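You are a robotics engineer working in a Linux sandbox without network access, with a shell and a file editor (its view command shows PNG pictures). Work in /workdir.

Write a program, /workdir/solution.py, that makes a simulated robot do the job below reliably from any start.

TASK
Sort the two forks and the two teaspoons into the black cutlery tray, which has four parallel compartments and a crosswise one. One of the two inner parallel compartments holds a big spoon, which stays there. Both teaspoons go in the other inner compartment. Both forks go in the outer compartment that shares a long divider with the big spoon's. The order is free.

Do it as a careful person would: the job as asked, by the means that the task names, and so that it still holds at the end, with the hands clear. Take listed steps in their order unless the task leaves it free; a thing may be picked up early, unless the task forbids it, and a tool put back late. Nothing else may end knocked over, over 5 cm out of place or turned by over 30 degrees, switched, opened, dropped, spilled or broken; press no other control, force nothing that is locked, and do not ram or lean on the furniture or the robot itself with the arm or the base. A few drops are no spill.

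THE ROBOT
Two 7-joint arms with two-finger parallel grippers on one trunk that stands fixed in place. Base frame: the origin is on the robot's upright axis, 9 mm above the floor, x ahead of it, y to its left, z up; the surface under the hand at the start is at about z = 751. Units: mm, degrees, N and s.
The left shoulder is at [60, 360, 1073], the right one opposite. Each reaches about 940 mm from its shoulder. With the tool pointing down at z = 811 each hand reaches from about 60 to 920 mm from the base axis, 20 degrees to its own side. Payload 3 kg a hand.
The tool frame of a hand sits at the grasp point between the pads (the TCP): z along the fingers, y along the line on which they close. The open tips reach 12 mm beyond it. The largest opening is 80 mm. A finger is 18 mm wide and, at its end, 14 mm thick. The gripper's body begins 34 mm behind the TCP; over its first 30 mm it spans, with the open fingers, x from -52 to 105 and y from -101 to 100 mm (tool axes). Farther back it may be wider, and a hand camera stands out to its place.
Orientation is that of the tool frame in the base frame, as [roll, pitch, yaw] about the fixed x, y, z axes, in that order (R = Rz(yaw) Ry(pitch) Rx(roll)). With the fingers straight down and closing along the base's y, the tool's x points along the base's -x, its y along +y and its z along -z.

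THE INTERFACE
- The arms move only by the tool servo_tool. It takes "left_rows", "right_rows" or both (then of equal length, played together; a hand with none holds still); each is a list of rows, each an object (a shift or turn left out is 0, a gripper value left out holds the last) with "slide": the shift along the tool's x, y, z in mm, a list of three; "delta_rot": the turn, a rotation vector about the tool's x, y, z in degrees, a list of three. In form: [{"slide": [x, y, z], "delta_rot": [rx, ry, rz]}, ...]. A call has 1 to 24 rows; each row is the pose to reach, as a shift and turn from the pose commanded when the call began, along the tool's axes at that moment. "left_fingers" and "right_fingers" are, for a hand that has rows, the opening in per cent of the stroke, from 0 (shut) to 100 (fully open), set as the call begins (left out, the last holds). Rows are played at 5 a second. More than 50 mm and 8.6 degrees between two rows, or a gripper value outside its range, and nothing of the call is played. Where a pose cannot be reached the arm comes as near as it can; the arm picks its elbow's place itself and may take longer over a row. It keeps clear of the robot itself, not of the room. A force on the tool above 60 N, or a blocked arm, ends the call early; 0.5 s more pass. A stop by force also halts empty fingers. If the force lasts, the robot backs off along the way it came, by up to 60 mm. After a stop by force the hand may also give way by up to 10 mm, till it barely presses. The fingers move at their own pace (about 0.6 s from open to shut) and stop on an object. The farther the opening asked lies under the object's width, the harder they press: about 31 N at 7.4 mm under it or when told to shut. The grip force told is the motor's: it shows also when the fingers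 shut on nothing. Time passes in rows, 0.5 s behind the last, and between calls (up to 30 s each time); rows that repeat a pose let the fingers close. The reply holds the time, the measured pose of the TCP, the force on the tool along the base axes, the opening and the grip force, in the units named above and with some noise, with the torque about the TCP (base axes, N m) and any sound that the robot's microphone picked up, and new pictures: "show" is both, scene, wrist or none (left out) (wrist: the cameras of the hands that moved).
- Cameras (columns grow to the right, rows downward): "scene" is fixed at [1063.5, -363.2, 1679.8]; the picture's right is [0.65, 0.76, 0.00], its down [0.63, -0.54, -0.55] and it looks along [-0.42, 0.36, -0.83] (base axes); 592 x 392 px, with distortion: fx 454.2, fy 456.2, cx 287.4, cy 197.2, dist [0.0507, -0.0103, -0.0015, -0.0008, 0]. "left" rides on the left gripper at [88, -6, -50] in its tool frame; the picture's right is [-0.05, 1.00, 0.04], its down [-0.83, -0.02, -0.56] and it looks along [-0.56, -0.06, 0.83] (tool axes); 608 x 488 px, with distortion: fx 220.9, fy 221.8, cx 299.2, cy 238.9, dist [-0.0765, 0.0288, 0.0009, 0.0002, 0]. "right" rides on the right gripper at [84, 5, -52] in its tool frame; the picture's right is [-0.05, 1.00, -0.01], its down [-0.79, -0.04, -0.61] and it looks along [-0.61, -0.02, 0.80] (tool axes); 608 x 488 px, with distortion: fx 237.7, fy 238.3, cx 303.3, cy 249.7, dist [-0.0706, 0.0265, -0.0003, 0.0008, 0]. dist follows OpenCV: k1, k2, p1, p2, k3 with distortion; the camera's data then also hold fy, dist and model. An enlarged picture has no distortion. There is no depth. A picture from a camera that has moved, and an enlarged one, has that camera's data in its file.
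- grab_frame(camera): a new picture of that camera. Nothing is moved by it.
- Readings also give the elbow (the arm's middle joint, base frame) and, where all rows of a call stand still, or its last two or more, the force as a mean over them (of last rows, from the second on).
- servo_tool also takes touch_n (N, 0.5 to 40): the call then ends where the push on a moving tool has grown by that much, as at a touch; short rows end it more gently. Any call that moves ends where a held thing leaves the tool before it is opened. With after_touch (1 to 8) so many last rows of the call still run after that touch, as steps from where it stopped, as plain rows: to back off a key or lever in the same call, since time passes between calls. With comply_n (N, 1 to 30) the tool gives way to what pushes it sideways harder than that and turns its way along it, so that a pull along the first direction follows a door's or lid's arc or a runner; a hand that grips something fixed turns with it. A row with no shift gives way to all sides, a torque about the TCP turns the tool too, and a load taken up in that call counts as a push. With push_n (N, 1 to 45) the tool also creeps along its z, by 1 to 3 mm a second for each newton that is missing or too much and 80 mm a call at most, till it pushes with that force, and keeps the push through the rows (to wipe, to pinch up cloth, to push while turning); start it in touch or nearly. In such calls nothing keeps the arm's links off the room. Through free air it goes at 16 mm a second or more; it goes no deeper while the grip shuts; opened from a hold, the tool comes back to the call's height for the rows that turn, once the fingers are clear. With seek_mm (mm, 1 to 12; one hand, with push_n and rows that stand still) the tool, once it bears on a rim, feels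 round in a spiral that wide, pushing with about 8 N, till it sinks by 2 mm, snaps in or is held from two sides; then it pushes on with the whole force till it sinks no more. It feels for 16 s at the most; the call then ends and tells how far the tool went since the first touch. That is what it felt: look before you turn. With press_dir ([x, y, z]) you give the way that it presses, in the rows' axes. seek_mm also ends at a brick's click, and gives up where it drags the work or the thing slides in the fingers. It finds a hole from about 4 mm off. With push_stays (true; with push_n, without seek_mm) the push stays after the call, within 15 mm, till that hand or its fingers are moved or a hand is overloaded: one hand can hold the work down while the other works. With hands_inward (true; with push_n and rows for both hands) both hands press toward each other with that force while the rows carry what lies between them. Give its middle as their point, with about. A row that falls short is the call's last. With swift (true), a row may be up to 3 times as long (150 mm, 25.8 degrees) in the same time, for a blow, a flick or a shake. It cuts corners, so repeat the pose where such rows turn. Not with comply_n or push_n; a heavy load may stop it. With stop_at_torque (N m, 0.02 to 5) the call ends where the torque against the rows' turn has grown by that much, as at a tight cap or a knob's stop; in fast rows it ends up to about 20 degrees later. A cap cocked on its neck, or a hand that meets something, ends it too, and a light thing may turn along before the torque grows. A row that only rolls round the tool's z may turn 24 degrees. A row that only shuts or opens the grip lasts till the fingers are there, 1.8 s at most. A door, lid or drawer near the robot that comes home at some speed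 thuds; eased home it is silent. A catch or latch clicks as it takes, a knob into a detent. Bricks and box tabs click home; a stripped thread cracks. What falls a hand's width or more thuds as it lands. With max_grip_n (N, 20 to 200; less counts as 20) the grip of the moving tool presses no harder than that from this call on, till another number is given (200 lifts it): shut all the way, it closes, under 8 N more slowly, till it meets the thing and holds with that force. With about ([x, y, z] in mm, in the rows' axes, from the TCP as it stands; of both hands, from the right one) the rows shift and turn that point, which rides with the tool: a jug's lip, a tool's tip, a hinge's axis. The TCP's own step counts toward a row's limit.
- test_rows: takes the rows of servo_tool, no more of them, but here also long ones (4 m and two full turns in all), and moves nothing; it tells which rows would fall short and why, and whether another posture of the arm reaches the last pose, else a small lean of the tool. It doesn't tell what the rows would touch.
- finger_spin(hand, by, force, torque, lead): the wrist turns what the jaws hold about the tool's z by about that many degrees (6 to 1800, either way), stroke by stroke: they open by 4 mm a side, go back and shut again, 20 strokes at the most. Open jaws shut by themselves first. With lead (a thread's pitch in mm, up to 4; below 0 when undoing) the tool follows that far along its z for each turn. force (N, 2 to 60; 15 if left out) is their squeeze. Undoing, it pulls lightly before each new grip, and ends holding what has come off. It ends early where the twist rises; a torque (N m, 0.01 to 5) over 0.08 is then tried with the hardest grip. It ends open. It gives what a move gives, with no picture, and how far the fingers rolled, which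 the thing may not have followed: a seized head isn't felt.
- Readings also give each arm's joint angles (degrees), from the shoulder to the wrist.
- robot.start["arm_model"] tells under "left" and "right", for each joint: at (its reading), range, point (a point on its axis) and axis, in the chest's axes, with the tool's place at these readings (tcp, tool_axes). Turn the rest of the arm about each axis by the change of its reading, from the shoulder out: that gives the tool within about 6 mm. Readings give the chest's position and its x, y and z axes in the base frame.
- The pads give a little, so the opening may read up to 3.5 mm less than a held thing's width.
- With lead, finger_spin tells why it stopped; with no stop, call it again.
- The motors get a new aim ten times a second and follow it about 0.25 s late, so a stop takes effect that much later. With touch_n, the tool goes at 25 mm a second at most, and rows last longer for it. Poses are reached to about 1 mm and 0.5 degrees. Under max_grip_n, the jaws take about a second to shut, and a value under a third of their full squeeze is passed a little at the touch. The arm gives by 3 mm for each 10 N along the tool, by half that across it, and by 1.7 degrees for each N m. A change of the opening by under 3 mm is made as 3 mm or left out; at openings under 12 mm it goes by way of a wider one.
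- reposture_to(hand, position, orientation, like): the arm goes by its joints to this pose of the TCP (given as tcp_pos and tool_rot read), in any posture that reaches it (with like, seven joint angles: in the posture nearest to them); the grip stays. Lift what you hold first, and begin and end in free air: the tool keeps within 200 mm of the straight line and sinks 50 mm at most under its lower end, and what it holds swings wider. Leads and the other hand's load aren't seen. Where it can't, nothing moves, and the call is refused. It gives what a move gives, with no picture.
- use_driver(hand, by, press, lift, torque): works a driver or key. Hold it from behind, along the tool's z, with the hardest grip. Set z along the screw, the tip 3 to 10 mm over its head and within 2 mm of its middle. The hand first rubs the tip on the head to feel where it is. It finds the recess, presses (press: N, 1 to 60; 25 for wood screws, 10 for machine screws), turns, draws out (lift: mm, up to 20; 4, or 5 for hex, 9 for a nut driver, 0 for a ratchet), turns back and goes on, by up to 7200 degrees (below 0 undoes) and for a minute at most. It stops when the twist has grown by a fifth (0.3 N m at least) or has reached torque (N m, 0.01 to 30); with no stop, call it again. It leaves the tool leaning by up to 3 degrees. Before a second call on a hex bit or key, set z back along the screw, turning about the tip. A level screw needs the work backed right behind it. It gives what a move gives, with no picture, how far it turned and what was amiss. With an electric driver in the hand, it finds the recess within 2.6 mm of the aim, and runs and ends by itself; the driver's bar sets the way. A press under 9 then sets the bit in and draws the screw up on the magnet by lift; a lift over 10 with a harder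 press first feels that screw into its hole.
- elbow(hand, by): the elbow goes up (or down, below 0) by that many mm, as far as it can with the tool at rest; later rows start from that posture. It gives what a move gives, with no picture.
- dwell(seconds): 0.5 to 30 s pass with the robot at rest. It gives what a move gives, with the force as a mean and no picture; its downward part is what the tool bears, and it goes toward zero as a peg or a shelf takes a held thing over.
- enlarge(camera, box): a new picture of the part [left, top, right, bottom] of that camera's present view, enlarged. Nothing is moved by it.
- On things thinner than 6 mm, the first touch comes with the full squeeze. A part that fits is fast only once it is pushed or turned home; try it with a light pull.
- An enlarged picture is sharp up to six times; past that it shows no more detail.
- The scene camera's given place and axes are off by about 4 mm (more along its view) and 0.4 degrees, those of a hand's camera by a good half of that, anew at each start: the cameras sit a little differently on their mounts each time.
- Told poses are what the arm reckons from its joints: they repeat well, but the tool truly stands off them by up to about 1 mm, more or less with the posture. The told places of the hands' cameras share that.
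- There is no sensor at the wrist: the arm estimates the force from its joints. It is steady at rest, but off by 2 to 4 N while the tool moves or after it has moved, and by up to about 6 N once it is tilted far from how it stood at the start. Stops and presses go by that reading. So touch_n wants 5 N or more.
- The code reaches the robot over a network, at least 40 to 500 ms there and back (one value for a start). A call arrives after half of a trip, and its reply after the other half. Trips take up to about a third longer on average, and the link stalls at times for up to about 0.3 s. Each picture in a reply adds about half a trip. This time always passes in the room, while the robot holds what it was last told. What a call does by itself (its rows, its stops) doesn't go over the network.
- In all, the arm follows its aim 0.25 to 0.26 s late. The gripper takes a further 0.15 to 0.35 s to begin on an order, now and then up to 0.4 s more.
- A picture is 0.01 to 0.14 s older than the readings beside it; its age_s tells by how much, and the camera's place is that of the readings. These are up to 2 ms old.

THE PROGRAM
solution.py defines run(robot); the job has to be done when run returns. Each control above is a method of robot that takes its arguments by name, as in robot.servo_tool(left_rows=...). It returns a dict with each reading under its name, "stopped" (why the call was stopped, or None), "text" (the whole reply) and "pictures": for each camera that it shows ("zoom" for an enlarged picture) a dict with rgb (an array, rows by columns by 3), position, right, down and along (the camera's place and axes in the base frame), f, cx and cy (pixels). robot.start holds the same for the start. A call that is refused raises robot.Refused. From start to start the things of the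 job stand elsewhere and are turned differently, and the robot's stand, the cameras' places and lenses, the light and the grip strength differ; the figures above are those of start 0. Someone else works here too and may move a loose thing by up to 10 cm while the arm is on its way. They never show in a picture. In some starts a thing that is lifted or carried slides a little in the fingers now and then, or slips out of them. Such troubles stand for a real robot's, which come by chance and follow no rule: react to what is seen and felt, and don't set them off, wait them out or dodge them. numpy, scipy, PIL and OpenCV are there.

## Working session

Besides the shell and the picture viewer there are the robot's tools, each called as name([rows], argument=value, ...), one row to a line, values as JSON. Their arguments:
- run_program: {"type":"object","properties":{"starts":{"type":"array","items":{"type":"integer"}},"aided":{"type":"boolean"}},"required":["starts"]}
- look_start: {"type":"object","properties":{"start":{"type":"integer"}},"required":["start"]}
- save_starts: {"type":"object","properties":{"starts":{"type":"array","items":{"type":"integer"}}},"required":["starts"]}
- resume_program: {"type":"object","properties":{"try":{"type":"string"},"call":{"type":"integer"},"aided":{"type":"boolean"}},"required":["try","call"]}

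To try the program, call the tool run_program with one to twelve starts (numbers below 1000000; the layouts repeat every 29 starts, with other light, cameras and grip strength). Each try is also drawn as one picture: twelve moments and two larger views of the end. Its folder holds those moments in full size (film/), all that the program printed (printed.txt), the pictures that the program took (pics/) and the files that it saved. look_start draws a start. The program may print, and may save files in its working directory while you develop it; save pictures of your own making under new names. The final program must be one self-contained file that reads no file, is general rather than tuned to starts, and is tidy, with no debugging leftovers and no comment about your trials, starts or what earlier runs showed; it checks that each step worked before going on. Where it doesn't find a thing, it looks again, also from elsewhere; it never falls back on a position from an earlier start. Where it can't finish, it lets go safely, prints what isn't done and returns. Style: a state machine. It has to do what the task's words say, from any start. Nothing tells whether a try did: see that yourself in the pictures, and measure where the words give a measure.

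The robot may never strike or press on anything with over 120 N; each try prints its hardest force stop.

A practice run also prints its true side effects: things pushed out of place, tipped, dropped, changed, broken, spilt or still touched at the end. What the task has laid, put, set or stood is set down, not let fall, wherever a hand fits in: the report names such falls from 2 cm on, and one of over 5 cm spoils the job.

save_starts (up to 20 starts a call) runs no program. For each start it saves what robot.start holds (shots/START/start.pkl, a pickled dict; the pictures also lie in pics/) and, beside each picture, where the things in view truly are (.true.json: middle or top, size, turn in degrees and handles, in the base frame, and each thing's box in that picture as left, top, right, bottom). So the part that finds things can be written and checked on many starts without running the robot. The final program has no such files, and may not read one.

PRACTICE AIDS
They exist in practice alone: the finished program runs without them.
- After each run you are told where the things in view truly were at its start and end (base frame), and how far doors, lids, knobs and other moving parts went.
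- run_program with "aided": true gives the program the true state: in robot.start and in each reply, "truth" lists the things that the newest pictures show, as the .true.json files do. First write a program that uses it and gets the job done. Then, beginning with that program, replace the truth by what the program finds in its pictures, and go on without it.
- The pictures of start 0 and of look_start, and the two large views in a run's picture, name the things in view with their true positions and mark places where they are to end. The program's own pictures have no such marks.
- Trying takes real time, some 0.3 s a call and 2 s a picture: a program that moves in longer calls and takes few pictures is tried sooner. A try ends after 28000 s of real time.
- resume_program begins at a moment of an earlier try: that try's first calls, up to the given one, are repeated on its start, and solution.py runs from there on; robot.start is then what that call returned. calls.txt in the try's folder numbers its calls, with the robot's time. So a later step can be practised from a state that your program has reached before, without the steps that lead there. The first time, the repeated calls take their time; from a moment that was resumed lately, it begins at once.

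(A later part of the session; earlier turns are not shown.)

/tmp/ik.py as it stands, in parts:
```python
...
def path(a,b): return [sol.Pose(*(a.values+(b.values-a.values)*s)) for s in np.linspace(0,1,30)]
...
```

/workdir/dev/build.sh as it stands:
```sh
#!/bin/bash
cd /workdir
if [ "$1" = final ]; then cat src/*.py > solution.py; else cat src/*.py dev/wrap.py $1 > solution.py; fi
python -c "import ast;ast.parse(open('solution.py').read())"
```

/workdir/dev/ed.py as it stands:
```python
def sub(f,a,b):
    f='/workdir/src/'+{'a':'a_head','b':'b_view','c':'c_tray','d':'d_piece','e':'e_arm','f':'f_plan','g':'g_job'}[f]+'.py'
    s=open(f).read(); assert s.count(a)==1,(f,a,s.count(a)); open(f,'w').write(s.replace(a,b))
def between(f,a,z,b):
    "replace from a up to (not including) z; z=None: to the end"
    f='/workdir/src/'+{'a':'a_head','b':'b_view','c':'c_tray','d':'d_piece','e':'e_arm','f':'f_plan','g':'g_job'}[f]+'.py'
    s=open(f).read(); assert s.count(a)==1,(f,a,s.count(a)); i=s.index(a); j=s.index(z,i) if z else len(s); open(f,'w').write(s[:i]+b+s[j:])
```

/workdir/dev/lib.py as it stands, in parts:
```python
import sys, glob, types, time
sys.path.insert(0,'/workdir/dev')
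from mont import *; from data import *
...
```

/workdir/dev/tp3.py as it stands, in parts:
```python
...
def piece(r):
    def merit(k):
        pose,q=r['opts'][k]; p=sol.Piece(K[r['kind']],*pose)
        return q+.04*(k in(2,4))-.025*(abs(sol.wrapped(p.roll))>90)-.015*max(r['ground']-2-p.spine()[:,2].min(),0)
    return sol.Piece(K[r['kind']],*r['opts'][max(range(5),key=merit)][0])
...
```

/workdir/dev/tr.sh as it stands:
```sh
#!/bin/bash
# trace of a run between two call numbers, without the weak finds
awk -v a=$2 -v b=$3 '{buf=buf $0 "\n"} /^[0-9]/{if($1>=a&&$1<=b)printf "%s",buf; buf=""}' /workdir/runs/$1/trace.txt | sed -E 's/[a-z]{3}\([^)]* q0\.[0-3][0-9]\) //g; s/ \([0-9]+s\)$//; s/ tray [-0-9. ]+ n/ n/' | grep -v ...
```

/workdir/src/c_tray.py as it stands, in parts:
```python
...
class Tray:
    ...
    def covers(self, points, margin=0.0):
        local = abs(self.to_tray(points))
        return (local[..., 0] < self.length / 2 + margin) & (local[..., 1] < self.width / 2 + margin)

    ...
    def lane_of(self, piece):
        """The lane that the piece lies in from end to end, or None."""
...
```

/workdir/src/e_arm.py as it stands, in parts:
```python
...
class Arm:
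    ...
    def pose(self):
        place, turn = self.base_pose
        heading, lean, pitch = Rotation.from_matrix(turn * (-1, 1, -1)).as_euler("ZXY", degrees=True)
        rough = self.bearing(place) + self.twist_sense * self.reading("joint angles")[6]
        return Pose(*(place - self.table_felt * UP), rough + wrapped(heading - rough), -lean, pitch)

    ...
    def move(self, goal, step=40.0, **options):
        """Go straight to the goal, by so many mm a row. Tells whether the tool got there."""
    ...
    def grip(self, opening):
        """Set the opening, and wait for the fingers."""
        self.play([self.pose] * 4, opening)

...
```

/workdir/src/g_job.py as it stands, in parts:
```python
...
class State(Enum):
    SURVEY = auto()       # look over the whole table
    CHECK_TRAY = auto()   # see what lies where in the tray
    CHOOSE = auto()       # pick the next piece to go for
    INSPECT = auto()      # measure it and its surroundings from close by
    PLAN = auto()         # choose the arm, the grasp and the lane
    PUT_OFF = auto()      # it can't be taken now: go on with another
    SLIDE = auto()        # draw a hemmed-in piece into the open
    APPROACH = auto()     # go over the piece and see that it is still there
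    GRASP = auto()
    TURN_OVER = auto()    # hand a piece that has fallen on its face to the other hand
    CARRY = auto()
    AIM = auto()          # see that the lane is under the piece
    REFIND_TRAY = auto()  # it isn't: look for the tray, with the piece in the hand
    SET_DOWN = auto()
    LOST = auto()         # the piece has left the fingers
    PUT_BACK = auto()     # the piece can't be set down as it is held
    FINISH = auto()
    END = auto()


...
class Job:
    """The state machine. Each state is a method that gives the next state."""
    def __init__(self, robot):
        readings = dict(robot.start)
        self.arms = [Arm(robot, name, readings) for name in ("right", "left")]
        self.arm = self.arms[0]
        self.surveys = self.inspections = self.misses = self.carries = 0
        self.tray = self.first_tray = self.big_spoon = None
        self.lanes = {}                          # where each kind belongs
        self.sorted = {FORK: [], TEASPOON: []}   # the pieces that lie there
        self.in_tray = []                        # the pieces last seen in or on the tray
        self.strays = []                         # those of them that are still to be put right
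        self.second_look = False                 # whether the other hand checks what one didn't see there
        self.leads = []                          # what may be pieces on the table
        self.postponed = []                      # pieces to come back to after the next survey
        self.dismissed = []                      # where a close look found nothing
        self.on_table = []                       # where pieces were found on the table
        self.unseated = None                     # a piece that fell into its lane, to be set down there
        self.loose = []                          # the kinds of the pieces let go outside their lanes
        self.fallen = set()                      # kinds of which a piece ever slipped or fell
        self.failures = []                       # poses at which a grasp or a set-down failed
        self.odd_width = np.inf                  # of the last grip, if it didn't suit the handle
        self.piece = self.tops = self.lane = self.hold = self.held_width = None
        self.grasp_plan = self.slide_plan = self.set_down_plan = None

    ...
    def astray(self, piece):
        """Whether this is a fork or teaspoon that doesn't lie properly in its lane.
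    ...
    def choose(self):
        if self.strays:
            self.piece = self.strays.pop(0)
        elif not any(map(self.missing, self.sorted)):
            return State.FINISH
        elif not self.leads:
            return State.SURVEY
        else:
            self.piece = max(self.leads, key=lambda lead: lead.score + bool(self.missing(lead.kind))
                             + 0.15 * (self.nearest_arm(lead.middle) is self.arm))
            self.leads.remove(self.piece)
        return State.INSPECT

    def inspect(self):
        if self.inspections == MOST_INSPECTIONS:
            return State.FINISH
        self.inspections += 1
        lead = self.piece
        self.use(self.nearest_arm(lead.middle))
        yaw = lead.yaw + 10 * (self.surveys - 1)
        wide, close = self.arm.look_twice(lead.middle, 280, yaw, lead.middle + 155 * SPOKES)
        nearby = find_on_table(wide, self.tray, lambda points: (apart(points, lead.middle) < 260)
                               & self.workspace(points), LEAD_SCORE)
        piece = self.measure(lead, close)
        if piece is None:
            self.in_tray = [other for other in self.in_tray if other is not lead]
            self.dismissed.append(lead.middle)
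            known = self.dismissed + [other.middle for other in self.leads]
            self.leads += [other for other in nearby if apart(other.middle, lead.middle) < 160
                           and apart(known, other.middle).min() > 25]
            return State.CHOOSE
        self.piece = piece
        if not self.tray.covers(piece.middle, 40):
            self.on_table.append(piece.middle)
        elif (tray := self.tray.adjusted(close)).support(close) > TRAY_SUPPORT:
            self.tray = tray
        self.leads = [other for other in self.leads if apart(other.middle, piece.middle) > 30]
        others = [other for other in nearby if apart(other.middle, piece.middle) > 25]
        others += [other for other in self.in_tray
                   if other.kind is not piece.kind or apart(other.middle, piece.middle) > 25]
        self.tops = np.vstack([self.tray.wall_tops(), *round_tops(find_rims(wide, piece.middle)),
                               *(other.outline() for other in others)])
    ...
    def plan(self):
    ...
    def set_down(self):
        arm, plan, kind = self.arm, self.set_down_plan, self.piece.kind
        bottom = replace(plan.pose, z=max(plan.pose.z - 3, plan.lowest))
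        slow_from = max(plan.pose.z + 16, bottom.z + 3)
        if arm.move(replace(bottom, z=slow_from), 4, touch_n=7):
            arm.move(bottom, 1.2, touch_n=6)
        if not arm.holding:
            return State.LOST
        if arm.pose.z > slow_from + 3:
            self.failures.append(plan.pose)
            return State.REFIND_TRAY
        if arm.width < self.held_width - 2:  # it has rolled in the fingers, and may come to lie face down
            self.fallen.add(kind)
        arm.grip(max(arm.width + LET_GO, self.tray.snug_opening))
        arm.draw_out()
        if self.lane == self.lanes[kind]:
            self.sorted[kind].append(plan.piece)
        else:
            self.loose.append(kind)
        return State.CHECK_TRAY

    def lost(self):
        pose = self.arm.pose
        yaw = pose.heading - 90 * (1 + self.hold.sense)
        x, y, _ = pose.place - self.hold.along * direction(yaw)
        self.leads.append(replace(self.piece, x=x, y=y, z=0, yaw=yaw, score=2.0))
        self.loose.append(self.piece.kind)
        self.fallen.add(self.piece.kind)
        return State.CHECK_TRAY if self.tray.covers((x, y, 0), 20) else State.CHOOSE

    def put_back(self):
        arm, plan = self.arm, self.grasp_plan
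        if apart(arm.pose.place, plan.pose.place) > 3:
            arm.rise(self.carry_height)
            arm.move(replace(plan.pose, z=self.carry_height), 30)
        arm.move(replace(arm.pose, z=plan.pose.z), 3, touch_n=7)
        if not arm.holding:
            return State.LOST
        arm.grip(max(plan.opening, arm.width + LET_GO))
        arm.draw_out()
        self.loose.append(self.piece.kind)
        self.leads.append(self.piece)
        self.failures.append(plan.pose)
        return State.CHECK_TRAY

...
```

```bash
cd /workdir && dev/tr.sh 025_start104 52 68; sed -n 55,66p runs/025_start104/calls.txt | cut -c1-250; ls runs/025_start104/pics | head -80 | tr '\n' ' '
```

```text
   found tea(718,-456,-2 a131 s1 r-2 L141 q0.48) 1.0s
   found tea(717,-456,-2 a131 s1 r-0 L141 q0.60) 0.5s
53 INSPECT r tea(718,-457,-1 a131 s0 r1 L143 q0.58)
59 PLAN r c2.5 [717 -456 14 -49 0 0] o24 True lane 1
   # 64 STOP touch [[717.1, -456.2, 768.1]]
62 GRASP r w4.6 odd inf felt-seen 0.2
66 CARRY r hold 1,14,-0,1 c1.6 [741 -43 18 86 0 0] low22 w4.6
55 125.8 s grab_frame
56 126.3 s enlarge
57 128.3 s servo_tool
58 128.7 s grab_frame
59 129.2 s enlarge
60 137.6 s servo_tool
61 139.8 s servo_tool
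62 140.2 s grab_frame
63 144.6 s servo_tool
64 147.7 s servo_tool
65 148.8 s servo_tool
66 150.9 s servo_tool
000_left.json 000_left.png 000_right.json 000_right.png 000_scene.json 000_scene.png 003_right.json 003_right.png 006_right.json 006_right.png 009_right.json 009_right.png 011_right.json 011_right.png 014_left.json 014_left.png 016_left.json 016_left.png 019_left.json 019_left.png 021_left.json 021_left.png 025_left.json 025_left.png 026_zoom.json 026_zoom.png 028_left.json 028_left.png 029_zoom.json 029_zoom.png 034_right.json 034_right.png 035_zoom.json 035_zoom.png 038_right.json 038_right.png 039_zoom.json 039_zoom.png 042_right.json 042_right.png 051_right.json 051_right.png 062_right.json 062_right.png 063_zoom.json 063_zoom.png 065_right.json 065_right.png 066_zoom.json 066_zoom.png 069_right.json 069_right.png 070_zoom.json 070_zoom.png 072_right.json 072_right.png 073_zoom.json 073_zoom.png 077_right.json 077_right.png 086_right.json 086_right.png 096_right.json 096_right.png 097_zoom.json 097_zoom.png 099_right.json 099_right.png 100_zoom.json 100_zoom.png 105_left.json 105_left.png 106_zoom.json 106_zoom.png 108_left.json 108_left.png 109_zoom.json 109_zoom.png 112_left.json 112_left.png 
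```

```bash
cd /workdir && cat src/e_arm.py
```

```text
# ------------------------------------------------------------------- the arms

@dataclass(frozen=True)
class Pose:
    """A pose of the tool. At no roll and no pitch the fingers point straight down.

    heading points from the camera toward the fingers and counts whole turns of the
    wrist. Roll leans the hand along its closing line; pitch raises the camera's side.
    """

    x: float
    y: float
    z: float
    heading: float
    roll: float = 0.0
    pitch: float = 0.0

    @property
    def values(self):
        return np.array([self.x, self.y, self.z, self.heading, self.roll, self.pitch], float)

    @property
    def place(self):
        return self.values[:3]

    @property
    def turn(self):
        angles = (self.heading, -self.roll, self.pitch)
        return Rotation.from_euler("ZXY", angles, degrees=True).as_matrix() * (-1, 1, -1)

    def raised(self, by):
        return replace(self, z=self.z + by)

    def shifted(self, by):
        return Pose(*(self.place + by), self.heading, self.roll, self.pitch)

    def backed(self, by):
        return self.shifted(-by * self.turn[:, 2])


class Arm:
    """One arm with its gripper and camera. readings is shared with the other arm."""

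    SPARE_REACH = 7.0
    MOST_ROWS = 24
    MOST_TURN = 7.0

    def __init__(self, robot, name, readings):
        self.robot, self.name, self.readings = robot, name, readings
        self.side = 1 if name == "left" else -1
        self.table_seen = self.table_felt = ROUGH_TABLE_HEIGHT
        self.camera_error = np.zeros(3)

        model = robot.start["arm_model"][name]
        shoulder, _, _, elbow, _, wrist, _ = np.array(model["point"])
        self.shoulder = readings["chest position"] + shoulder @ np.array(readings["chest axes"])
        self.reach = np.linalg.norm(elbow - shoulder) + np.linalg.norm(wrist - elbow) - self.SPARE_REACH
        x, y, z = np.array(model["tool_axes"]) @ (wrist - model["tcp"])
        self.wrist_aside, self.wrist_behind = np.hypot(x, y), -z
        self.twist_sense = -np.sign(np.dot(model["axis"][6], model["tool_axes"][2]))
        self.twist_range = np.sort(self.twist_sense * np.array(model["range"][6]))
        self.easy_posture = list(model["at"])

        place, turn = self.base_pose
        self.camera = dict(robot.start["pictures"][name])
        self.camera["position"] = (self.camera["position"] - place) @ turn
        self.camera.update({axis: self.camera[axis] @ turn for axis in ("right", "down", "along")})
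        lens = self.camera["position"]
        self.body = PALM + [(lens - (14, 19, 34), lens + (28, 19, 10)), ((24, -19, -95), lens + (0, 19, -12))]
        self.body_corners = np.vstack([corners(box) for box in self.body])

    def reading(self, what):
        return self.readings[f"{self.name}_{what}"]

    @property
    def width(self):
        return self.reading("width")

    @property
    def holding(self):
        """Whether the fingers, told to shut, have something between them."""
        return self.width > 1.2

    @property
    def base_pose(self):
        turn = Rotation.from_euler("xyz", self.reading("tool_rot"), degrees=True)
        return np.array(self.reading("tcp_pos"), float), turn.as_matrix()

    @property
    def pose(self):
        place, turn = self.base_pose
        heading, lean, pitch = Rotation.from_matrix(turn * (-1, 1, -1)).as_euler("ZXY", degrees=True)
        rough = self.bearing(place) + self.twist_sense * self.reading("joint angles")[6]
        return Pose(*(place - self.table_felt * UP), rough + wrapped(heading - rough), -lean, pitch)

    # What the arm can reach.

    def bearing(self, point):
        return np.degrees(np.arctan2(point[1] - self.shoulder[1], point[0] - self.shoulder[0]))

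    def overreach(self, pose):
        """By how much the wrist would be too far from the shoulder; below 0 it is in reach."""
        x, y, z = (self.shoulder - self.table_felt * UP - pose.place) @ pose.turn
        return np.hypot(np.hypot(x, y) - self.wrist_aside, z + self.wrist_behind) - self.reach

    def in_reach(self, pose, spare=0.0):
        """The pose, drawn toward the shoulder as far as needed."""
        for _ in range(3):
            pose = pose.shifted(-direction(self.bearing(pose.place)) * max(self.overreach(pose) + spare, 0))
        return pose

    def twisted_to(self, pose, spare=0.0):
        """The pose with its heading in the wrist's range, or None if it has none there."""
        bearing = self.bearing(pose.place - self.wrist_behind * pose.turn[:, 2])
        twist = wrapped(pose.heading - bearing - self.twist_range.mean())
        if abs(twist) > np.ptp(self.twist_range) / 2 - 12 - spare - 0.4 * np.hypot(pose.roll, pose.pitch):
            return None
        return replace(pose, heading=bearing + self.twist_range.mean() + twist)

    def lowest(self, pose, opening, tops, margin):
        """How low the tool may come down at this pose and shut, clear of the table and the tops.

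        margin is the room to be left beside the fingers' sloping backs.
        """
        turn = pose.turn
        local = (tops[apart(tops, pose.place) < 170] - pose.place) @ turn
        up = np.where(abs(turn[2]) < 1e-6, 1e-6, turn[2])
        lift = 8 - pose.z - (self.body_corners @ up).min()
        tips, *backs = [((low[0], -high[1], low[2]), high) for low, high in finger_boxes(opening)[::2]]
        for boxes, aside, under in ((self.body, 5, 2), ([tips], 2, 0.5), (backs, margin, 0.5)):
            low, high = np.array(boxes, float).transpose(1, 0, 2)[:, :, None]
            first, second = (low - (aside, aside, 0) - local) / up, (high + (aside, aside, 0) - local) / up
            enter, leave = np.minimum(first, second).max(-1), np.maximum(first, second).min(-1)
            lift = max(lift, under - enter[enter < leave].min(initial=np.inf))
        return pose.z + lift

    # Moving.

    def order(self, control, **arguments):
        """Call a control that moves the arm. Tells whether it ran to its end."""
        try:
            reply = control(**arguments)
        except self.robot.Refused as refusal:
            print(f"A move of the {self.name} arm was refused: {refusal}")
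            return False
        self.readings.update(reply)
        return not reply["stopped"]

    def play(self, poses, opening=None, **options):
        """One call of the servo through these poses."""
        now = self.pose
        rows = [{"slide": ((pose.place - now.place) @ now.turn).tolist(),
                 "delta_rot": Rotation.from_matrix(now.turn.T @ pose.turn).as_rotvec(degrees=True).tolist()}
                for pose in poses]
        if opening is not None:
            options[f"{self.name}_fingers"] = float(np.clip(100 * opening / STROKE, 0, 100))
        return self.order(self.robot.servo_tool, **{f"{self.name}_rows": rows}, **options)

    def move(self, goal, step=40.0, **options):
        """Go straight to the goal, by so many mm a row. Tells whether the tool got there."""
        start = self.pose.values
        way = goal.values - start
        count = int(max(np.linalg.norm(way[:3]) / step, abs(way[3:]).sum() / self.MOST_TURN)) + 1
        poses = [self.in_reach(Pose(*(start + way * share))) for share in np.arange(1, count + 1) / count]
        poses += poses[-1:] * (2 if step > 5 else 0)
        for first in range(0, len(poses), self.MOST_ROWS):
            batch = poses[first:first + self.MOST_ROWS]
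            if not self.play(batch, **options):
                return False
            miss = self.pose.values - batch[-1].values
            if np.linalg.norm(miss[:3]) > 5 or abs(miss[3:]).max() > 3:
                return False
        return True

    def grip(self, opening):
        """Set the opening, and wait for the fingers."""
        self.play([self.pose] * 4, opening)

    def rise(self, height):
        """Go straight up to this height, if the tool is below it."""
        return self.pose.z > height - 2 or self.move(replace(self.pose, z=height), 15.0)

    def draw_out(self):
        """Raise the open fingers, making sure that nothing hangs on their backs.

        If they can't open any wider a little higher up, they go back down and are narrowed.
        """
        start = self.pose
        for _ in range(3):
            width = self.width
            self.move(start.raised(17), 5)
            self.grip(width + 4.5)
            if self.width > width + 2.5:
                break
            self.move(start, 3, touch_n=12)
            self.grip(width - 4)
        self.rise(CLEAR_HEIGHT)

    def travel(self, goal, opening=None):
        """Bring the hand to a pose in free air, changing the posture if it has to."""
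        self.rise(CLEAR_HEIGHT)
        contorted = abs(np.subtract(self.reading("joint angles"), self.easy_posture)[:3:2]).max() > 75
        if not contorted and self.move(goal, opening=opening):
            return True
        self.untangle()
        return self.move(goal, opening=opening)

    def untangle(self):
        """Go back to an easy posture, well above the table."""
        self.rise(220.0)
        place = [self.shoulder[0] + 480, self.shoulder[1], self.table_felt + 300]
        self.order(self.robot.reposture_to, hand=self.name, position=[float(value) for value in place],
                   orientation=[180.0, 0.0, 180.0], like=self.easy_posture)

    def park(self):
        goal = Pose(self.shoulder[0] + 460, self.shoulder[1] + self.side * 130, 310, 0, 0, 8)
        if np.linalg.norm(self.pose.place - goal.place) > 70:
            self.travel(goal, STROKE)

    # Looking.

    def shot(self):
        """A picture from the hand's camera, with the tool's position and rotation."""
        return self.robot.grab_frame(camera=self.name)["pictures"][self.name], *self.base_pose

    def close_up(self, points):
        """An enlarged shot of the part of the picture that shows these points."""
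        pose = self.pose
        found = np.array(pixels(self.camera, (points - pose.place) @ pose.turn - self.camera["position"]))
        size = np.array(self.camera["rgb"].shape[1::-1])
        low = np.clip(found.min(1), 0, size - 100)
        high = np.clip(found.max(1), low + 100, size)
        reply = self.robot.enlarge(camera=self.name, box=[int(value) for value in (*low, *high)])
        return reply["pictures"]["zoom"], *self.base_pose

    def view(self, shot, height=0.0):
        picture, place, turn = shot
        origin = picture["position"] + turn @ self.camera_error
        gripper = [corners(box) @ turn.T + place - origin for box in finger_boxes(self.width) + PALM[:1]]
        return View(picture, origin - self.table_seen * UP, gripper, height)

    def calibrate(self, shots):
        """Find the camera's true place on the hand, and the table's height, from survey shots."""
        error = camera_error(shots)
        if error is not None:
            self.camera_error = error
        offset, clarity = table_offset([self.view(shot) for shot in shots[1:]])
        if clarity > 0.02:
            self.table_seen += offset
            self.table_felt += offset

    def stands(self, target, height, heading):
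        """Two poses side by side from which the camera, at this height, has the target in view."""
        pose = Pose(*level(target, height) - 0.12 * height * direction(heading), heading, 0, 18)
        pose = self.twisted_to(pose.shifted(-pose.turn @ self.camera["position"]), 8)
        return pose and [pose.shifted(aside * direction(heading + 90)) for aside in (50, -50)]

    def look_twice(self, target, height, yaw, region, opening=STROKE):
        """Two wide and two close views of a region, if possible looking along the line at yaw."""
        now = self.pose
        options = []
        for turn in range(0, 360, 30):
            stands = self.stands(target, height, yaw + turn)
            if stands:
                cost = (max(0, *(self.overreach(stand) + 12 for stand in stands))
                        + 0.3 * abs(wrapped(turn, 180)) + 0.12 * abs(stands[0].heading - now.heading))
                options.append((cost, stands))
        _, stands = min(options, key=lambda option: option[0])
        far = max(stands, key=self.overreach)
        stands = [stand.shifted(self.in_reach(far, 12).place - far.place) for stand in stands]
        wide, close = [], []
        for stand in sorted(stands, key=lambda stand: np.linalg.norm(stand.place - now.place)):
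            self.travel(stand, opening)
            wide.append(self.view(self.shot()))
            close.append(self.view(self.close_up(region)))
        return wide, close
```

```bash
cd /workdir && dev/tr.sh 025_start104 98 180; sed -n 120,136p runs/025_start104/calls.txt | cut -c1-250; ls runs/025_start104/pics | grep png | sed -n 40,70p | tr '\n' ' '
```

```text
98 SET_DOWN l 
   TRUE fork [604, -34, 770] a 86.0 tilt 0
   found tea(748,-43,4 a-97 s4 r-2 L141 q0.71) big(672,-40,4 a87 s-0 r3 L191 q0.56) for(605,-35,6 a86 s1 r7 L193 q0.54) 9.6s >z4s0r-1 >z3s-0r3 >z3s0r6
104 CHECK_TRAY l  n[1, 2]
   found for(712,301,-1 a99 s-1 r1 L187 q0.48) 0.7s
110 INSPECT l for(712,302,-0 a99 s0 r-1 L186 q0.47)
116 PLAN l c20.6 [724 227 14 -81 0 6] o24 True lane 3
   # 120 STOP touch [[723.7, 226.5, 767.7]]
118 GRASP l w9.9 odd inf felt-seen -0.0
122 CARRY l hold -77,15,6,1 c1.8 [598 -110 19 -94 0 6] low23 w10.1
   TRUE fork [603, -41, 810] a 85.0 tilt 30
   TRUE fork [605, -31, 769] a 86.0 tilt 0
   # 127 STOP the held thing left the tool; the comman [[598.5, -110.7, 778.4]]
125 SET_DOWN l 
127 LOST l 
   TRUE fork [604, -42, 776] a 88.0 tilt 3
   TRUE fork [606, -21, 770] a 87.0 tilt 0
   found tea(749,-43,4 a-98 s3 r-3 L141 q0.70) for(605,-43,12 a87 s5 r9 L195 q0.58) big(673,-40,4 a86 s0 r2 L192 q0.55) 8.6s >z4s0r-1 >z13s6r9 >z3s0r2
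127 CHECK_TRAY l  n[1, 2]
   found for(605,-43,10 a88 s4 r1 L190 q0.70) big(674,-39,3 a86 s1 r-2 L192 q0.69) tea(749,-44,7 a-97 s2 r-5 L140 q0.60) 8.9s >z10s4r0 >z3s0r-3 >z8s4r-6
134 INSPECT r 
142 SURVEY l [(754.7, [-0.2, 0.6, 1.2]), (754.6, [3.0, -2.0, -5.8])] n[1, 2]
   found tea(749,-43,4 a-97 s3 r-1 L141 q0.73) for(606,-42,14 a87 s5 r9 L194 q0.58) big(673,-40,4 a86 s1 r0 L192 q0.53) 8.1s >z4s0r-2 >z14s5r9 >z3s0r0
166 CHECK_TRAY l  n[1, 2]
173 INSPECT l 
179 INSPECT l 
120 283.6 s servo_tool
121 284.6 s servo_tool
122 286.6 s servo_tool
123 289.0 s servo_tool
124 292.6 s servo_tool
125 293.1 s grab_frame
126 297.5 s servo_tool
127 300.2 s servo_tool
128 302.6 s servo_tool
129 306.1 s servo_tool
130 306.4 s grab_frame
131 306.9 s enlarge
132 308.9 s servo_tool
133 309.2 s grab_frame
134 309.8 s enlarge
135 324.7 s servo_tool
136 326.0 s servo_tool
112_left.png 120_left.png 129_left.png 130_zoom.png 133_left.png 134_zoom.png 137_left.png 138_zoom.png 140_left.png 141_zoom.png 143_left.png 151_left.png 157_left.png 158_zoom.png 160_left.png 161_zoom.png 166_right.png 167_zoom.png 169_right.png 170_zoom.png 173_right.png 175_right.png 177_right.png 179_right.png 181_right.png 183_right.png 186_left.png 188_left.png 190_left.png 192_left.png 194_left.png 
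```

```bash
cd /workdir && cat dev/ed.py; ls dev; cat dev/wrap.py; for f in dev/p7.py dev/p8.py; do echo "--- $f"; cat $f; done; grep -n "def lane_of" -A14 src/c_tray.py; sed -n 1,40p src/a_head.py
```

```text
def sub(f,a,b):
    f='/workdir/src/'+{'a':'a_head','b':'b_view','c':'c_tray','d':'d_piece','e':'e_arm','f':'f_plan','g':'g_job'}[f]+'.py'
    s=open(f).read(); assert s.count(a)==1,(f,a,s.count(a)); open(f,'w').write(s.replace(a,b))
def between(f,a,z,b):
    "replace from a up to (not including) z; z=None: to the end"
    f='/workdir/src/'+{'a':'a_head','b':'b_view','c':'c_tray','d':'d_piece','e':'e_arm','f':'f_plan','g':'g_job'}[f]+'.py'
    s=open(f).read(); assert s.count(a)==1,(f,a,s.count(a)); i=s.index(a); j=s.index(z,i) if z else len(s); open(f,'w').write(s[:i]+b+s[j:])
audit.py
base.py
build.sh
data.py
e1.py
e10.py
e11.py
e2.py
e3.py
e4.py
e5.py
e6.py
e7.py
e8.py
e9.py
ed.py
ends.py
final_v1.py
final_v2.py
lib.py
mkset.py
mont.py
p1.py
p2.py
p3.py
p4.py
p5.py
p6.py
p7.py
p8.py
p9.py
replay.py
rp.py
sd.py
sd2.py
t.py
t1.py
t2.py
t3.py
tp2.py
tp3.py
tplan.py
tr.sh
v1.py
wrap.py


# ======== development recorder
import pickle, time, traceback, zlib
def _p(p): return f"{p.kind.name[:3]}({p.x:.0f},{p.y:.0f},{p.z:.0f} a{wrapped(p.yaw):.0f} s{p.slope:.0f} r{p.roll:.0f} L{p.length:.0f} q{p.score:.2f})"
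def _v(p): return '['+' '.join(f'{v:.0f}' for v in p.values)+']'
class _Rec:
    def __init__(s, robot): s.r=robot; s.start=robot.start; s.Refused=robot.Refused; s.calls=[]; s.lines=[]; s.truth=None; s.known=set()
    def say(s,*a): s.lines.append(' '.join(map(str,a)))
    def __getattr__(s,name):
        def call(**kw):
            rep=getattr(s.r,name)(**kw)
            s.calls.append((name,kw,rep))
            if name=='reposture_to': s.say('   #',len(s.calls),'REPOSTURE')
            if rep.get('stopped'): s.say('   #',len(s.calls),'STOP',rep['stopped'].split(': ',1)[-1][:40].replace('the force on the tool changed by as much','touch'),[rep.get(h+'_tcp_pos') for h in('left','right') if h+'_rows' in kw])
            if rep.get('truth') and name=='grab_frame':
                s.truth=rep['truth']
                for t in s.truth:
                    if t['name'] in('fork','teaspoon','spoon','cutlery tray') and 'centre' in t and not any(n==t['name'] and np.abs(np.subtract(c,[*t['centre'],t['yaw']])).max()<3 for n,c in s.known):
                        s.known.add((t['name'],(*t['centre'],t['yaw']))); s.say('   TRUE',t['name'][:4],np.round(t['centre']).astype(int).tolist(),'a',t['yaw'],'tilt',t['tilt'])
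            return rep
        return call
_find=find_pieces
def run(robot):
    global find_pieces
    _s=Piece.settled
    def settled(*a):
        r=_s(*a); rec.lines[-1]+=f' >z{r.z:.0f}s{r.slope:.0f}r{r.roll:.0f}'; return r
    Piece.settled=settled
    rec=_Rec(robot)
    def find_pieces(*a,**k):
        t=time.process_time(); r=_find(*a,**k); rec.say('   found',' '.join(map(_p,r)),f'{time.process_time()-t:.1f}s'); return r
    job=Job(rec); state=State.SURVEY; seq=[]; marks=[]
    try:
        while state is not State.END:
            t=time.process_time(); n=len(rec.calls); marks.append((n,state.name)); new=job.step(state); x=''
            if state is State.SURVEY: x=f'{[(round(a.table_seen,1),a.camera_error.round(1).tolist()) for a in job.arms]}'
            if state in(State.SURVEY,State.CHECK_TRAY,State.REFIND_TRAY) and job.tray: x+=' tray '+' '.join(f'{v:.1f}' for v in job.tray.__dict__.values())+f' n{[len(v) for v in job.sorted.values()]}'
            if new is State.PLAN: x=_p(job.piece)
            if new is State.SLIDE: x=f'{_v(job.slide_plan[0])} by {job.slide_plan[1].round()}'
            if new is State.APPROACH: g=job.grasp_plan; x=f'c{g.cost:.1f} {_v(g.pose)} o{g.opening} {g.by_feel} lane {job.lane}'
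            if state is State.GRASP: x=f'w{job.arm.width} odd {job.odd_width} felt-seen {job.arm.table_felt-job.arm.table_seen:.1f}'
            if state is State.CARRY and job.set_down_plan: d=job.set_down_plan; h=job.hold; x=f'hold {h.along:.0f},{h.above:.0f},{h.pitch:.0f},{h.sense} c{d.cost:.1f} {_v(d.pose)} low{d.lowest:.0f} w{job.arm.width}'
            if state is State.TURN_OVER: x=f'w{job.arm.width}'
            rec.say(n,state.name,job.arm.name[0],x,f'({time.process_time()-t:.0f}s)'); seq.append(state.name); state=new
            if len(rec.calls)>600: print('CUT'); break
    except Exception: rec.say(traceback.format_exc()); print(traceback.format_exc()[-500:])
    finally: find_pieces=_find
    short={'SURVEY':'S','CHECK_TRAY':'T','CHOOSE':' ','INSPECT':'i','PLAN':'','APPROACH':'a','GRASP':'g','CARRY':'c','AIM':'','SET_DOWN':'d','FINISH':'F'}
    print(''.join(short.get(s,'<'+s+'>') for s in seq))
    open('trace.txt','w').write('\n'.join(rec.lines)+'\n')
    pickle.dump(dict(start=robot.start,calls=rec.calls,marks=marks),open('log.pkl','wb'))
--- dev/p7.py


# probe: every piece taken from the table is first laid face down in its lane
_grasp=Job.grasp; _ph=plan_handover; _to=Hold.taken_over; _turn=Job.turn_over
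def _g(self):
    on_table=not self.tray.covers(self.piece.middle)
    new=_grasp(self); self.flip=new is State.CARRY and on_table and not self.sorted[self.piece.kind] and self.piece.kind not in self.fallen
    return State.TURN_OVER if self.flip else new
def _t(self):
    global plan_handover
    if not self.flip: return _turn(self)
    p=self.piece
    def to(h,piece):
        t=_to(h,piece); return replace(t,above=(0.10-piece.kind.height(t.along/piece.length))*piece.length+1,pitch=0)
    def ph(giver,piece,hold):
        o,t=_ph(giver,piece,hold); a=_to(hold,piece).along
        return o,replace(t,y=-giver.side*(hold.above-piece.length*piece.kind.height(a/piece.length)+2.8))
    Hold.taken_over=to; plan_handover=ph
    if self.lane_planner(self.other(self.arm),self.lane).best(p,to(self.hold,p)) is None: self.lane=3-self.lanes[FORK]
    try: return _turn(self)
    finally: Hold.taken_over=_to; plan_handover=_ph; self.fallen.add(p.kind)
Job.grasp=_g; Job.turn_over=_t
--- dev/p8.py


# probe: most pieces taken from the table are dropped somewhere over the tray
_carry=Job.carry
def _c(self):
    arm=self.arm; self.ndrop=getattr(self,'ndrop',0)
    rng=np.random.default_rng(int(abs(self.tray.x*10))+self.inspections)
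    plan=self.lane_planner(arm,self.lane).best(self.piece,self.hold)
    if plan is None or self.carries or self.tray.covers(self.piece.middle,20) or self.ndrop>=4: return _carry(self)
    self.ndrop+=1
    arm.rise(self.carry_height)
    if not arm.holding: return State.LOST
    a=arm.pose.values; b=replace(plan.pose,z=self.carry_height).values
    sh=np.linspace(0,1,50); sh=sh[self.tray.covers((a+(b-a)*sh[:,None])[:,:3],35)]
    arm.move(Pose(*(a+(b-a)*rng.uniform(sh.min(),max(0.93,sh.min())))),30)
    arm.grip(20); arm.grip(0)
    return State.LOST
Job.carry=_c
76:    def lane_of(self, piece):
77-        """The lane that the piece lies in from end to end, or None."""
78-        spine = self.to_tray(piece.spine())
79-        start, end = self.lane_ends
80-        if spine[:, 0].min() < start - 10 or spine[:, 0].max() > end + 8:
81-            return None
82-        lanes = np.floor(np.clip(spine[:, 1] / self.lane_width + 2, 0, 3.5))
83-        inside = self.covers(piece.spine()).all() and spine[:, 2].mean() < 0.75 * self.height
84-        return int(lanes[0]) if inside and np.ptp(lanes) == 0 else None
85-
86-    def dividers(self):
87-        """The dividers' tops, each as its two ends in the tray's frame."""
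88-        top, cross = self.DIVIDER_SHARE * self.height, self.CROSS_SHARE * self.length
89-        back, side = self.RIM - self.length / 2, self.width / 2 - self.RIM
90-        long = [[(back, y, top), (cross, y, top)] for y in self.lane_width * np.arange(-1, 2)]
"""Sort two forks and two teaspoons into a cutlery tray.

The hand cameras survey the table. Shape models of the tray and the cutlery are
fitted to their pictures, each grasp is planned together with its set-down, and
a state machine carries the plans out and checks every step.

Lengths are in mm and angles in degrees. Points are in the table frame: x and y
of the robot's base, and z as the height above the table top.
"""

import copy
import itertools
from dataclasses import dataclass, replace
from enum import Enum, auto
from functools import cache, cached_property

import cv2
import numpy as np
from scipy import ndimage
from scipy.spatial import KDTree
from scipy.spatial.transform import Rotation

UP = np.array([0.0, 0.0, 1.0])
ROUGH_TABLE_HEIGHT = 755.0  # in the base frame; only the middle of the search for it
CARRY_HEIGHT = 86.0         # of a carried piece: over the tray and the bowls
CLEAR_HEIGHT = 100.0        # of the empty hand when it moves sideways
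HANDLE_WIDTH = 6.0          # where a handle is taken
BALANCE_SHARE = 0.01        # that place, in lengths from the middle toward the head
BEST_BITE = 10.0            # how far the fingertips should reach past the handle
HANDS_APART = 28.0          # along a handle that both hands hold
LET_GO = 3.5                # by how much the fingers open, at least, to release a handle
GROUND_GAP = 0.8            # between the fingertips and the ground as they shut


def direction(yaw):
    """The level unit vector at this angle from the x axis."""
    angle = np.radians(yaw)
    return np.stack([np.cos(angle), np.sin(angle), np.zeros_like(angle)], -1)
```

```bash
cd /workdir && cat > /tmp/e.py <<'EOF'
import sys; sys.path.insert(0,'/workdir/dev')
from ed import *
sub('g','''    CHOOSE = auto()       # pick the next piece to go for
''','''    CHOOSE = auto()       # pick the next piece to go for
    COUNT_PILE = auto()   # what fell over its lane and shows nowhere else lies there on its mate
''')
sub('g','''        self.failures = []                       # poses at''','''        self.fell_home = set()                   # kinds of which one fell over its lane, unseen since
        self.failures = []                       # poses at''')
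sub('g','''        elif not self.leads:
            return State.SURVEY
''','''        elif not self.leads:
            return State.COUNT_PILE if self.fell_home else State.SURVEY
''')
sub('g','''    def inspect(self):
''','''    def count_pile(self):
        kind = self.fell_home.pop()
        top = next((piece for piece in self.in_tray if piece.kind is kind and not self.astray(piece)), None)
        if top and kind in self.loose:
            self.loose.remove(kind)
            self.sorted[kind].append(top)
            self.unseated = top
        return State.CHECK_TRAY

    def inspect(self):
''')
sub('g','''        self.piece = piece
        if not self.tray.covers(piece.middle, 40):''','''        self.piece = piece
        self.fell_home.discard(piece.kind)
        if not self.tray.covers(piece.middle, 40):''')
between('g','''        if arm.move(replace(bottom, z=slow_from), 4, touch_n=7):''','''            self.fallen.add(kind)
''','''        untouched = arm.move(replace(bottom, z=slow_from), 4, touch_n=7)
        if not arm.holding:
            return State.LOST
        if arm.pose.z > slow_from + 3:
            self.failures.append(plan.pose)
            return State.REFIND_TRAY
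        if untouched:
            arm.move(bottom, 1.2, touch_n=6)
        if arm.width < self.held_width - 2:  # it has rolled or slid out, and may come to lie face down
''')
between('g','''        self.leads.append(replace(self.piece, x=x, y=y, z=0, yaw=yaw, score=2.0))''','''
    def put_back(self):''','''        lead = replace(self.piece, x=x, y=y, z=0, yaw=yaw, slope=0, score=2.0)
        self.leads.append(lead)
        self.loose.append(lead.kind)
        self.fallen.add(lead.kind)
        if self.tray.lane_of(lead) == self.lanes[lead.kind]:
            self.fell_home.add(lead.kind)
        return State.CHECK_TRAY if self.tray.covers(lead.middle, 20) else State.CHOOSE
''')
EOF
python /tmp/e.py && cat > dev/p10.py <<'EOF'


# probe: the second piece of each kind is dropped right over its lane, once
_sd=Job.set_down
def _s10(self):
    k=self.piece.kind; self.dropped=getattr(self,'dropped',set())
    if self.lane!=self.lanes[k] or not self.sorted[k] or k in self.dropped: return _sd(self)
    self.dropped.add(k); arm=self.arm
    arm.move(replace(self.set_down_plan.pose,z=self.set_down_plan.pose.z+24),4,touch_n=7)
    arm.grip(arm.width+6); arm.grip(0)
    return State.LOST
Job.set_down=_s10
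EOF
dev/build.sh dev/p10.py && grep -n "def set_down" -A42 src/g_job.py && awk 'length>110' src/*.py
```

```text
435:    def set_down(self):
436-        arm, plan, kind = self.arm, self.set_down_plan, self.piece.kind
437-        bottom = replace(plan.pose, z=max(plan.pose.z - 3, plan.lowest))
438-        slow_from = max(plan.pose.z + 16, bottom.z + 3)
439-        untouched = arm.move(replace(bottom, z=slow_from), 4, touch_n=7)
440-        if not arm.holding:
441-            return State.LOST
442-        if arm.pose.z > slow_from + 3:
443-            self.failures.append(plan.pose)
444-            return State.REFIND_TRAY
445-        if untouched:
446-            arm.move(bottom, 1.2, touch_n=6)
447-        if arm.width < self.held_width - 2:  # it has rolled or slid out, and may come to lie face down
448-            self.fallen.add(kind)
449-        arm.grip(max(arm.width + LET_GO, self.tray.snug_opening))
450-        arm.draw_out()
451-        if self.lane == self.lanes[kind]:
452-            self.sorted[kind].append(plan.piece)
453-        else:
454-            self.loose.append(kind)
455-        return State.CHECK_TRAY
456-
457-    def lost(self):
458-        pose = self.arm.pose
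459-        yaw = pose.heading - 90 * (1 + self.hold.sense)
460-        x, y, _ = pose.place - self.hold.along * direction(yaw)
461-        lead = replace(self.piece, x=x, y=y, z=0, yaw=yaw, slope=0, score=2.0)
462-        self.leads.append(lead)
463-        self.loose.append(lead.kind)
464-        self.fallen.add(lead.kind)
465-        if self.tray.lane_of(lead) == self.lanes[lead.kind]:
466-            self.fell_home.add(lead.kind)
467-        return State.CHECK_TRAY if self.tray.covers(lead.middle, 20) else State.CHOOSE
468-
469-    def put_back(self):
470-        arm, plan = self.arm, self.grasp_plan
471-        if apart(arm.pose.place, plan.pose.place) > 3:
472-            arm.rise(self.carry_height)
473-            arm.move(replace(plan.pose, z=self.carry_height), 30)
474-        arm.move(replace(arm.pose, z=plan.pose.z), 3, touch_n=7)
475-        if not arm.holding:
476-            return State.LOST
477-        arm.grip(max(plan.opening, arm.width + LET_GO))
```

run_program(starts=[104,94,95,96,97], aided=true)

```text
start 104: the program ran to its end; ended at 765 s after 295 calls; force stops 0; side effects: none; picture: runs/026_start104/film.png
truly, at the start (base frame, mm): fork middle [711.0, 302.0, 765.0], turned 99.0 degrees; cutlery tray top [604.0, -35.0, 759.0], turned -4.0 degrees; fork middle [588.0, 470.0, 765.0], turned -158.0 degrees; teaspoon middle [586.0, -286.0, 762.0], turned -113.0 degrees; cutlery tray top [741.0, -45.0, 759.0], turned -4.0 degrees; teaspoon middle [717.0, -457.0, 762.0], turned 131.0 degrees; spoon middle [672.0, -40.0, 768.0], turned 86.0 degrees; cutlery tray middle [709.0, -11.0, 782.0], turned -4.0 degrees; bowl of chopped crab stick middle [831.0, 333.0, 792.0], turned -48.0 degrees; red caviar jar lid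 middle [835.0, -255.0, 760.0], turned -60.0 degrees; black caviar jar lid middle [808.0, -350.0, 760.0], turned -63.0 degrees
truly, at the end (base frame, mm): fork middle [603.0, -34.0, 773.0], turned 85.0 degrees; cutlery tray top [603.0, -35.0, 759.0], turned -4.0 degrees; fork middle [603.0, -34.0, 770.0], turned 85.0 degrees; teaspoon middle [737.0, -44.0, 767.0], turned -95.0 degrees; cutlery tray top [741.0, -45.0, 759.0], turned -4.0 degrees; teaspoon middle [743.0, -46.0, 768.0], turned -98.0 degrees; bowl of chopped egg middle [832.0, 518.0, 792.0], turned -143.0 degrees; black caviar jar lid middle [808.0, -350.0, 760.0], turned -63.0 degrees; bowl of chopped crab stick middle [831.0, 333.0, 792.0], turned -48.0 degrees
ST iagcdT iagcd<LOST>T i iagcdT iagiagcd<LOST>T i <COUNT_PILE>T i<SLIDE>T iagiagiagiagiagi<PUT_OFF> <COUNT_PILE>T iagcdT F

start 94: the program ran to its end; ended at 690 s after 273 calls; force stops 0; side effects: none; picture: runs/026_start94/film.png
truly, at the start (base frame, mm): fork middle [665.0, 531.0, 776.0], turned 51.0 degrees; cutlery tray top [528.0, 87.0, 769.0], turned 6.0 degrees; fork middle [492.0, 544.0, 776.0], turned 103.0 degrees; teaspoon middle [642.0, -154.0, 772.0], turned 167.0 degrees; cutlery tray top [660.0, 101.0, 769.0], turned 6.0 degrees; teaspoon middle [736.0, -323.0, 772.0], turned 21.0 degrees; bowl of chopped crab stick middle [817.0, 450.0, 801.0], turned -42.0 degrees; spoon middle [594.0, 94.0, 778.0], turned 96.0 degrees; cutlery tray middle [623.0, 133.0, 789.0], turned 6.0 degrees
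truly, at the end (base frame, mm): fork middle [530.0, 89.0, 782.0], turned 103.0 degrees; cutlery tray top [530.0, 86.0, 769.0], turned 7.0 degrees; fork middle [525.0, 87.0, 780.0], turned 95.0 degrees; teaspoon middle [658.0, 101.0, 778.0], turned 91.0 degrees; cutlery tray top [662.0, 102.0, 769.0], turned 7.0 degrees; teaspoon middle [664.0, 100.0, 776.0], turned 93.0 degrees; bowl of chopped crab stick middle [817.0, 450.0, 801.0], turned -42.0 degrees
ST iagcdT iagcd<LOST>T i iagcdT iagcd<LOST>T i<SLIDE>T iagcdT <COUNT_PILE>T iagiagiagi<SLIDE>T iagiagi<PUT_OFF> F

start 95: the program ran to its end; ended at 819 s after 326 calls; force stops 0; side effects: none; picture: runs/026_start95/film.png
truly, at the start (base frame, mm): fork middle [701.0, 321.0, 770.0], turned 1.0 degrees; cutlery tray top [758.0, -23.0, 762.0], turned 98.0 degrees; fork middle [676.0, 458.0, 770.0], turned 153.0 degrees; teaspoon middle [739.0, -184.0, 766.0], turned 17.0 degrees; cutlery tray top [739.0, 117.0, 762.0], turned 98.0 degrees; teaspoon middle [784.0, -432.0, 766.0], turned -121.0 degrees; cutlery tray middle [713.0, 78.0, 782.0], turned 98.0 degrees; black caviar jar lid middle [890.0, -289.0, 763.0], turned -141.0 degrees; spoon middle [749.0, 47.0, 771.0], turned -172.0 degrees; red caviar jar lid middle [906.0, -128.0, 763.0], turned -136.0 degrees
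truly, at the end (base frame, mm): fork middle [757.0, -21.0, 774.0], turned 7.0 degrees; cutlery tray top [758.0, -18.0, 762.0], turned 98.0 degrees; fork middle [755.0, -22.0, 778.0], turned 9.0 degrees; teaspoon middle [706.0, 103.0, 769.0], turned 3.0 degrees; cutlery tray top [739.0, 123.0, 762.0], turned 98.0 degrees; teaspoon middle [708.0, 125.0, 769.0], turned 12.0 degrees; bowl of chopped egg middle [864.0, 558.0, 795.0], turned -58.0 degrees
ST iagcdT iagiagcdT iagcd<LOST>T i <COUNT_PILE>T iagcdT ST iagcd<LOST>T iagiagiagi<SLIDE>T i<SLIDE>T iagi<PUT_OFF> F

start 96: the program ran to its end; ended at 814 s after 307 calls; force stops 0; side effects: none; picture: runs/026_start96/film.png
truly, at the start (base frame, mm): fork middle [777.0, 285.0, 776.0], turned 178.0 degrees; cutlery tray top [718.0, -71.0, 768.0], turned 88.0 degrees; fork middle [647.0, 410.0, 776.0], turned 163.0 degrees; teaspoon middle [604.0, -265.0, 771.0], turned 109.0 degrees; cutlery tray top [723.0, 71.0, 768.0], turned 88.0 degrees; teaspoon middle [709.0, -349.0, 771.0], turned -65.0 degrees; cutlery tray middle [691.0, 36.0, 790.0], turned 88.0 degrees; bowl of chopped crab stick middle [885.0, 382.0, 801.0], turned -84.0 degrees; spoon middle [720.0, 0.0, 777.0], turned 178.0 degrees; bowl of chopped egg middle [838.0, 521.0, 801.0], turned -60.0 degrees; red caviar jar lid middle [830.0, -256.0, 769.0], turned -78.0 degrees
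truly, at the end (base frame, mm): fork middle [720.0, -68.0, 780.0], turned 178.0 degrees; cutlery tray top [718.0, -69.0, 768.0], turned 88.0 degrees; fork middle [720.0, -68.0, 784.0], turned 178.0 degrees; teaspoon middle [725.0, 79.0, 778.0], turned -174.0 degrees; cutlery tray top [723.0, 73.0, 768.0], turned 88.0 degrees; teaspoon middle [727.0, 74.0, 775.0], turned 174.0 degrees; bowl of chopped egg middle [838.0, 521.0, 801.0], turned -60.0 degrees
ST iagcdT iagcd<LOST>T i iagcdT iagc<REFIND_TRAY>cd<LOST>T i <COUNT_PILE>T iagiagiagi<SLIDE>T iagiagcdT <COUNT_PILE>T iagcdT F

start 97: the program ran to its end; ended at 891 s after 361 calls; force stops 0; side effects: none; picture: runs/026_start97/film.png
truly, at the start (base frame, mm): fork middle [718.0, 227.0, 770.0], turned 25.0 degrees; cutlery tray top [632.0, 107.0, 764.0], turned -89.0 degrees; fork middle [596.0, 428.0, 770.0], turned 20.0 degrees; teaspoon middle [669.0, -250.0, 766.0], turned -148.0 degrees; cutlery tray top [634.0, -24.0, 764.0], turned -89.0 degrees; teaspoon middle [594.0, -428.0, 766.0], turned -27.0 degrees; red caviar jar lid middle [803.0, -209.0, 764.0], turned -89.0 degrees; black caviar jar lid middle [804.0, -359.0, 764.0], turned -93.0 degrees; spoon middle [633.0, 41.0, 772.0], turned 1.0 degrees; cutlery tray middle [667.0, 9.0, 786.0], turned -89.0 degrees; bowl of chopped egg middle [878.0, 476.0, 796.0], turned -86.0 degrees; bowl of chopped crab stick middle [939.0, 333.0, 796.0], turned -52.0 degrees
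truly, at the end (base frame, mm): fork middle [630.0, 107.0, 774.0], turned 1.0 degrees; cutlery tray top [632.0, 106.0, 764.0], turned -89.0 degrees; fork middle [630.0, 106.0, 778.0], turned 0.0 degrees; teaspoon middle [639.0, -25.0, 773.0], turned 4.0 degrees; cutlery tray top [635.0, -25.0, 764.0], turned -89.0 degrees; teaspoon middle [637.0, -16.0, 771.0], turned -2.0 degrees; black caviar jar lid middle [804.0, -359.0, 764.0], turned -93.0 degrees
ST iagiagcdT iagcd<LOST>T i iagcdT iagcd<LOST>T i <COUNT_PILE>T i<SLIDE>T iagiagiagiagiagi<PUT_OFF> <COUNT_PILE>T iagiagiagiagiagi<SLIDE>T i<PUT_OFF> F
```

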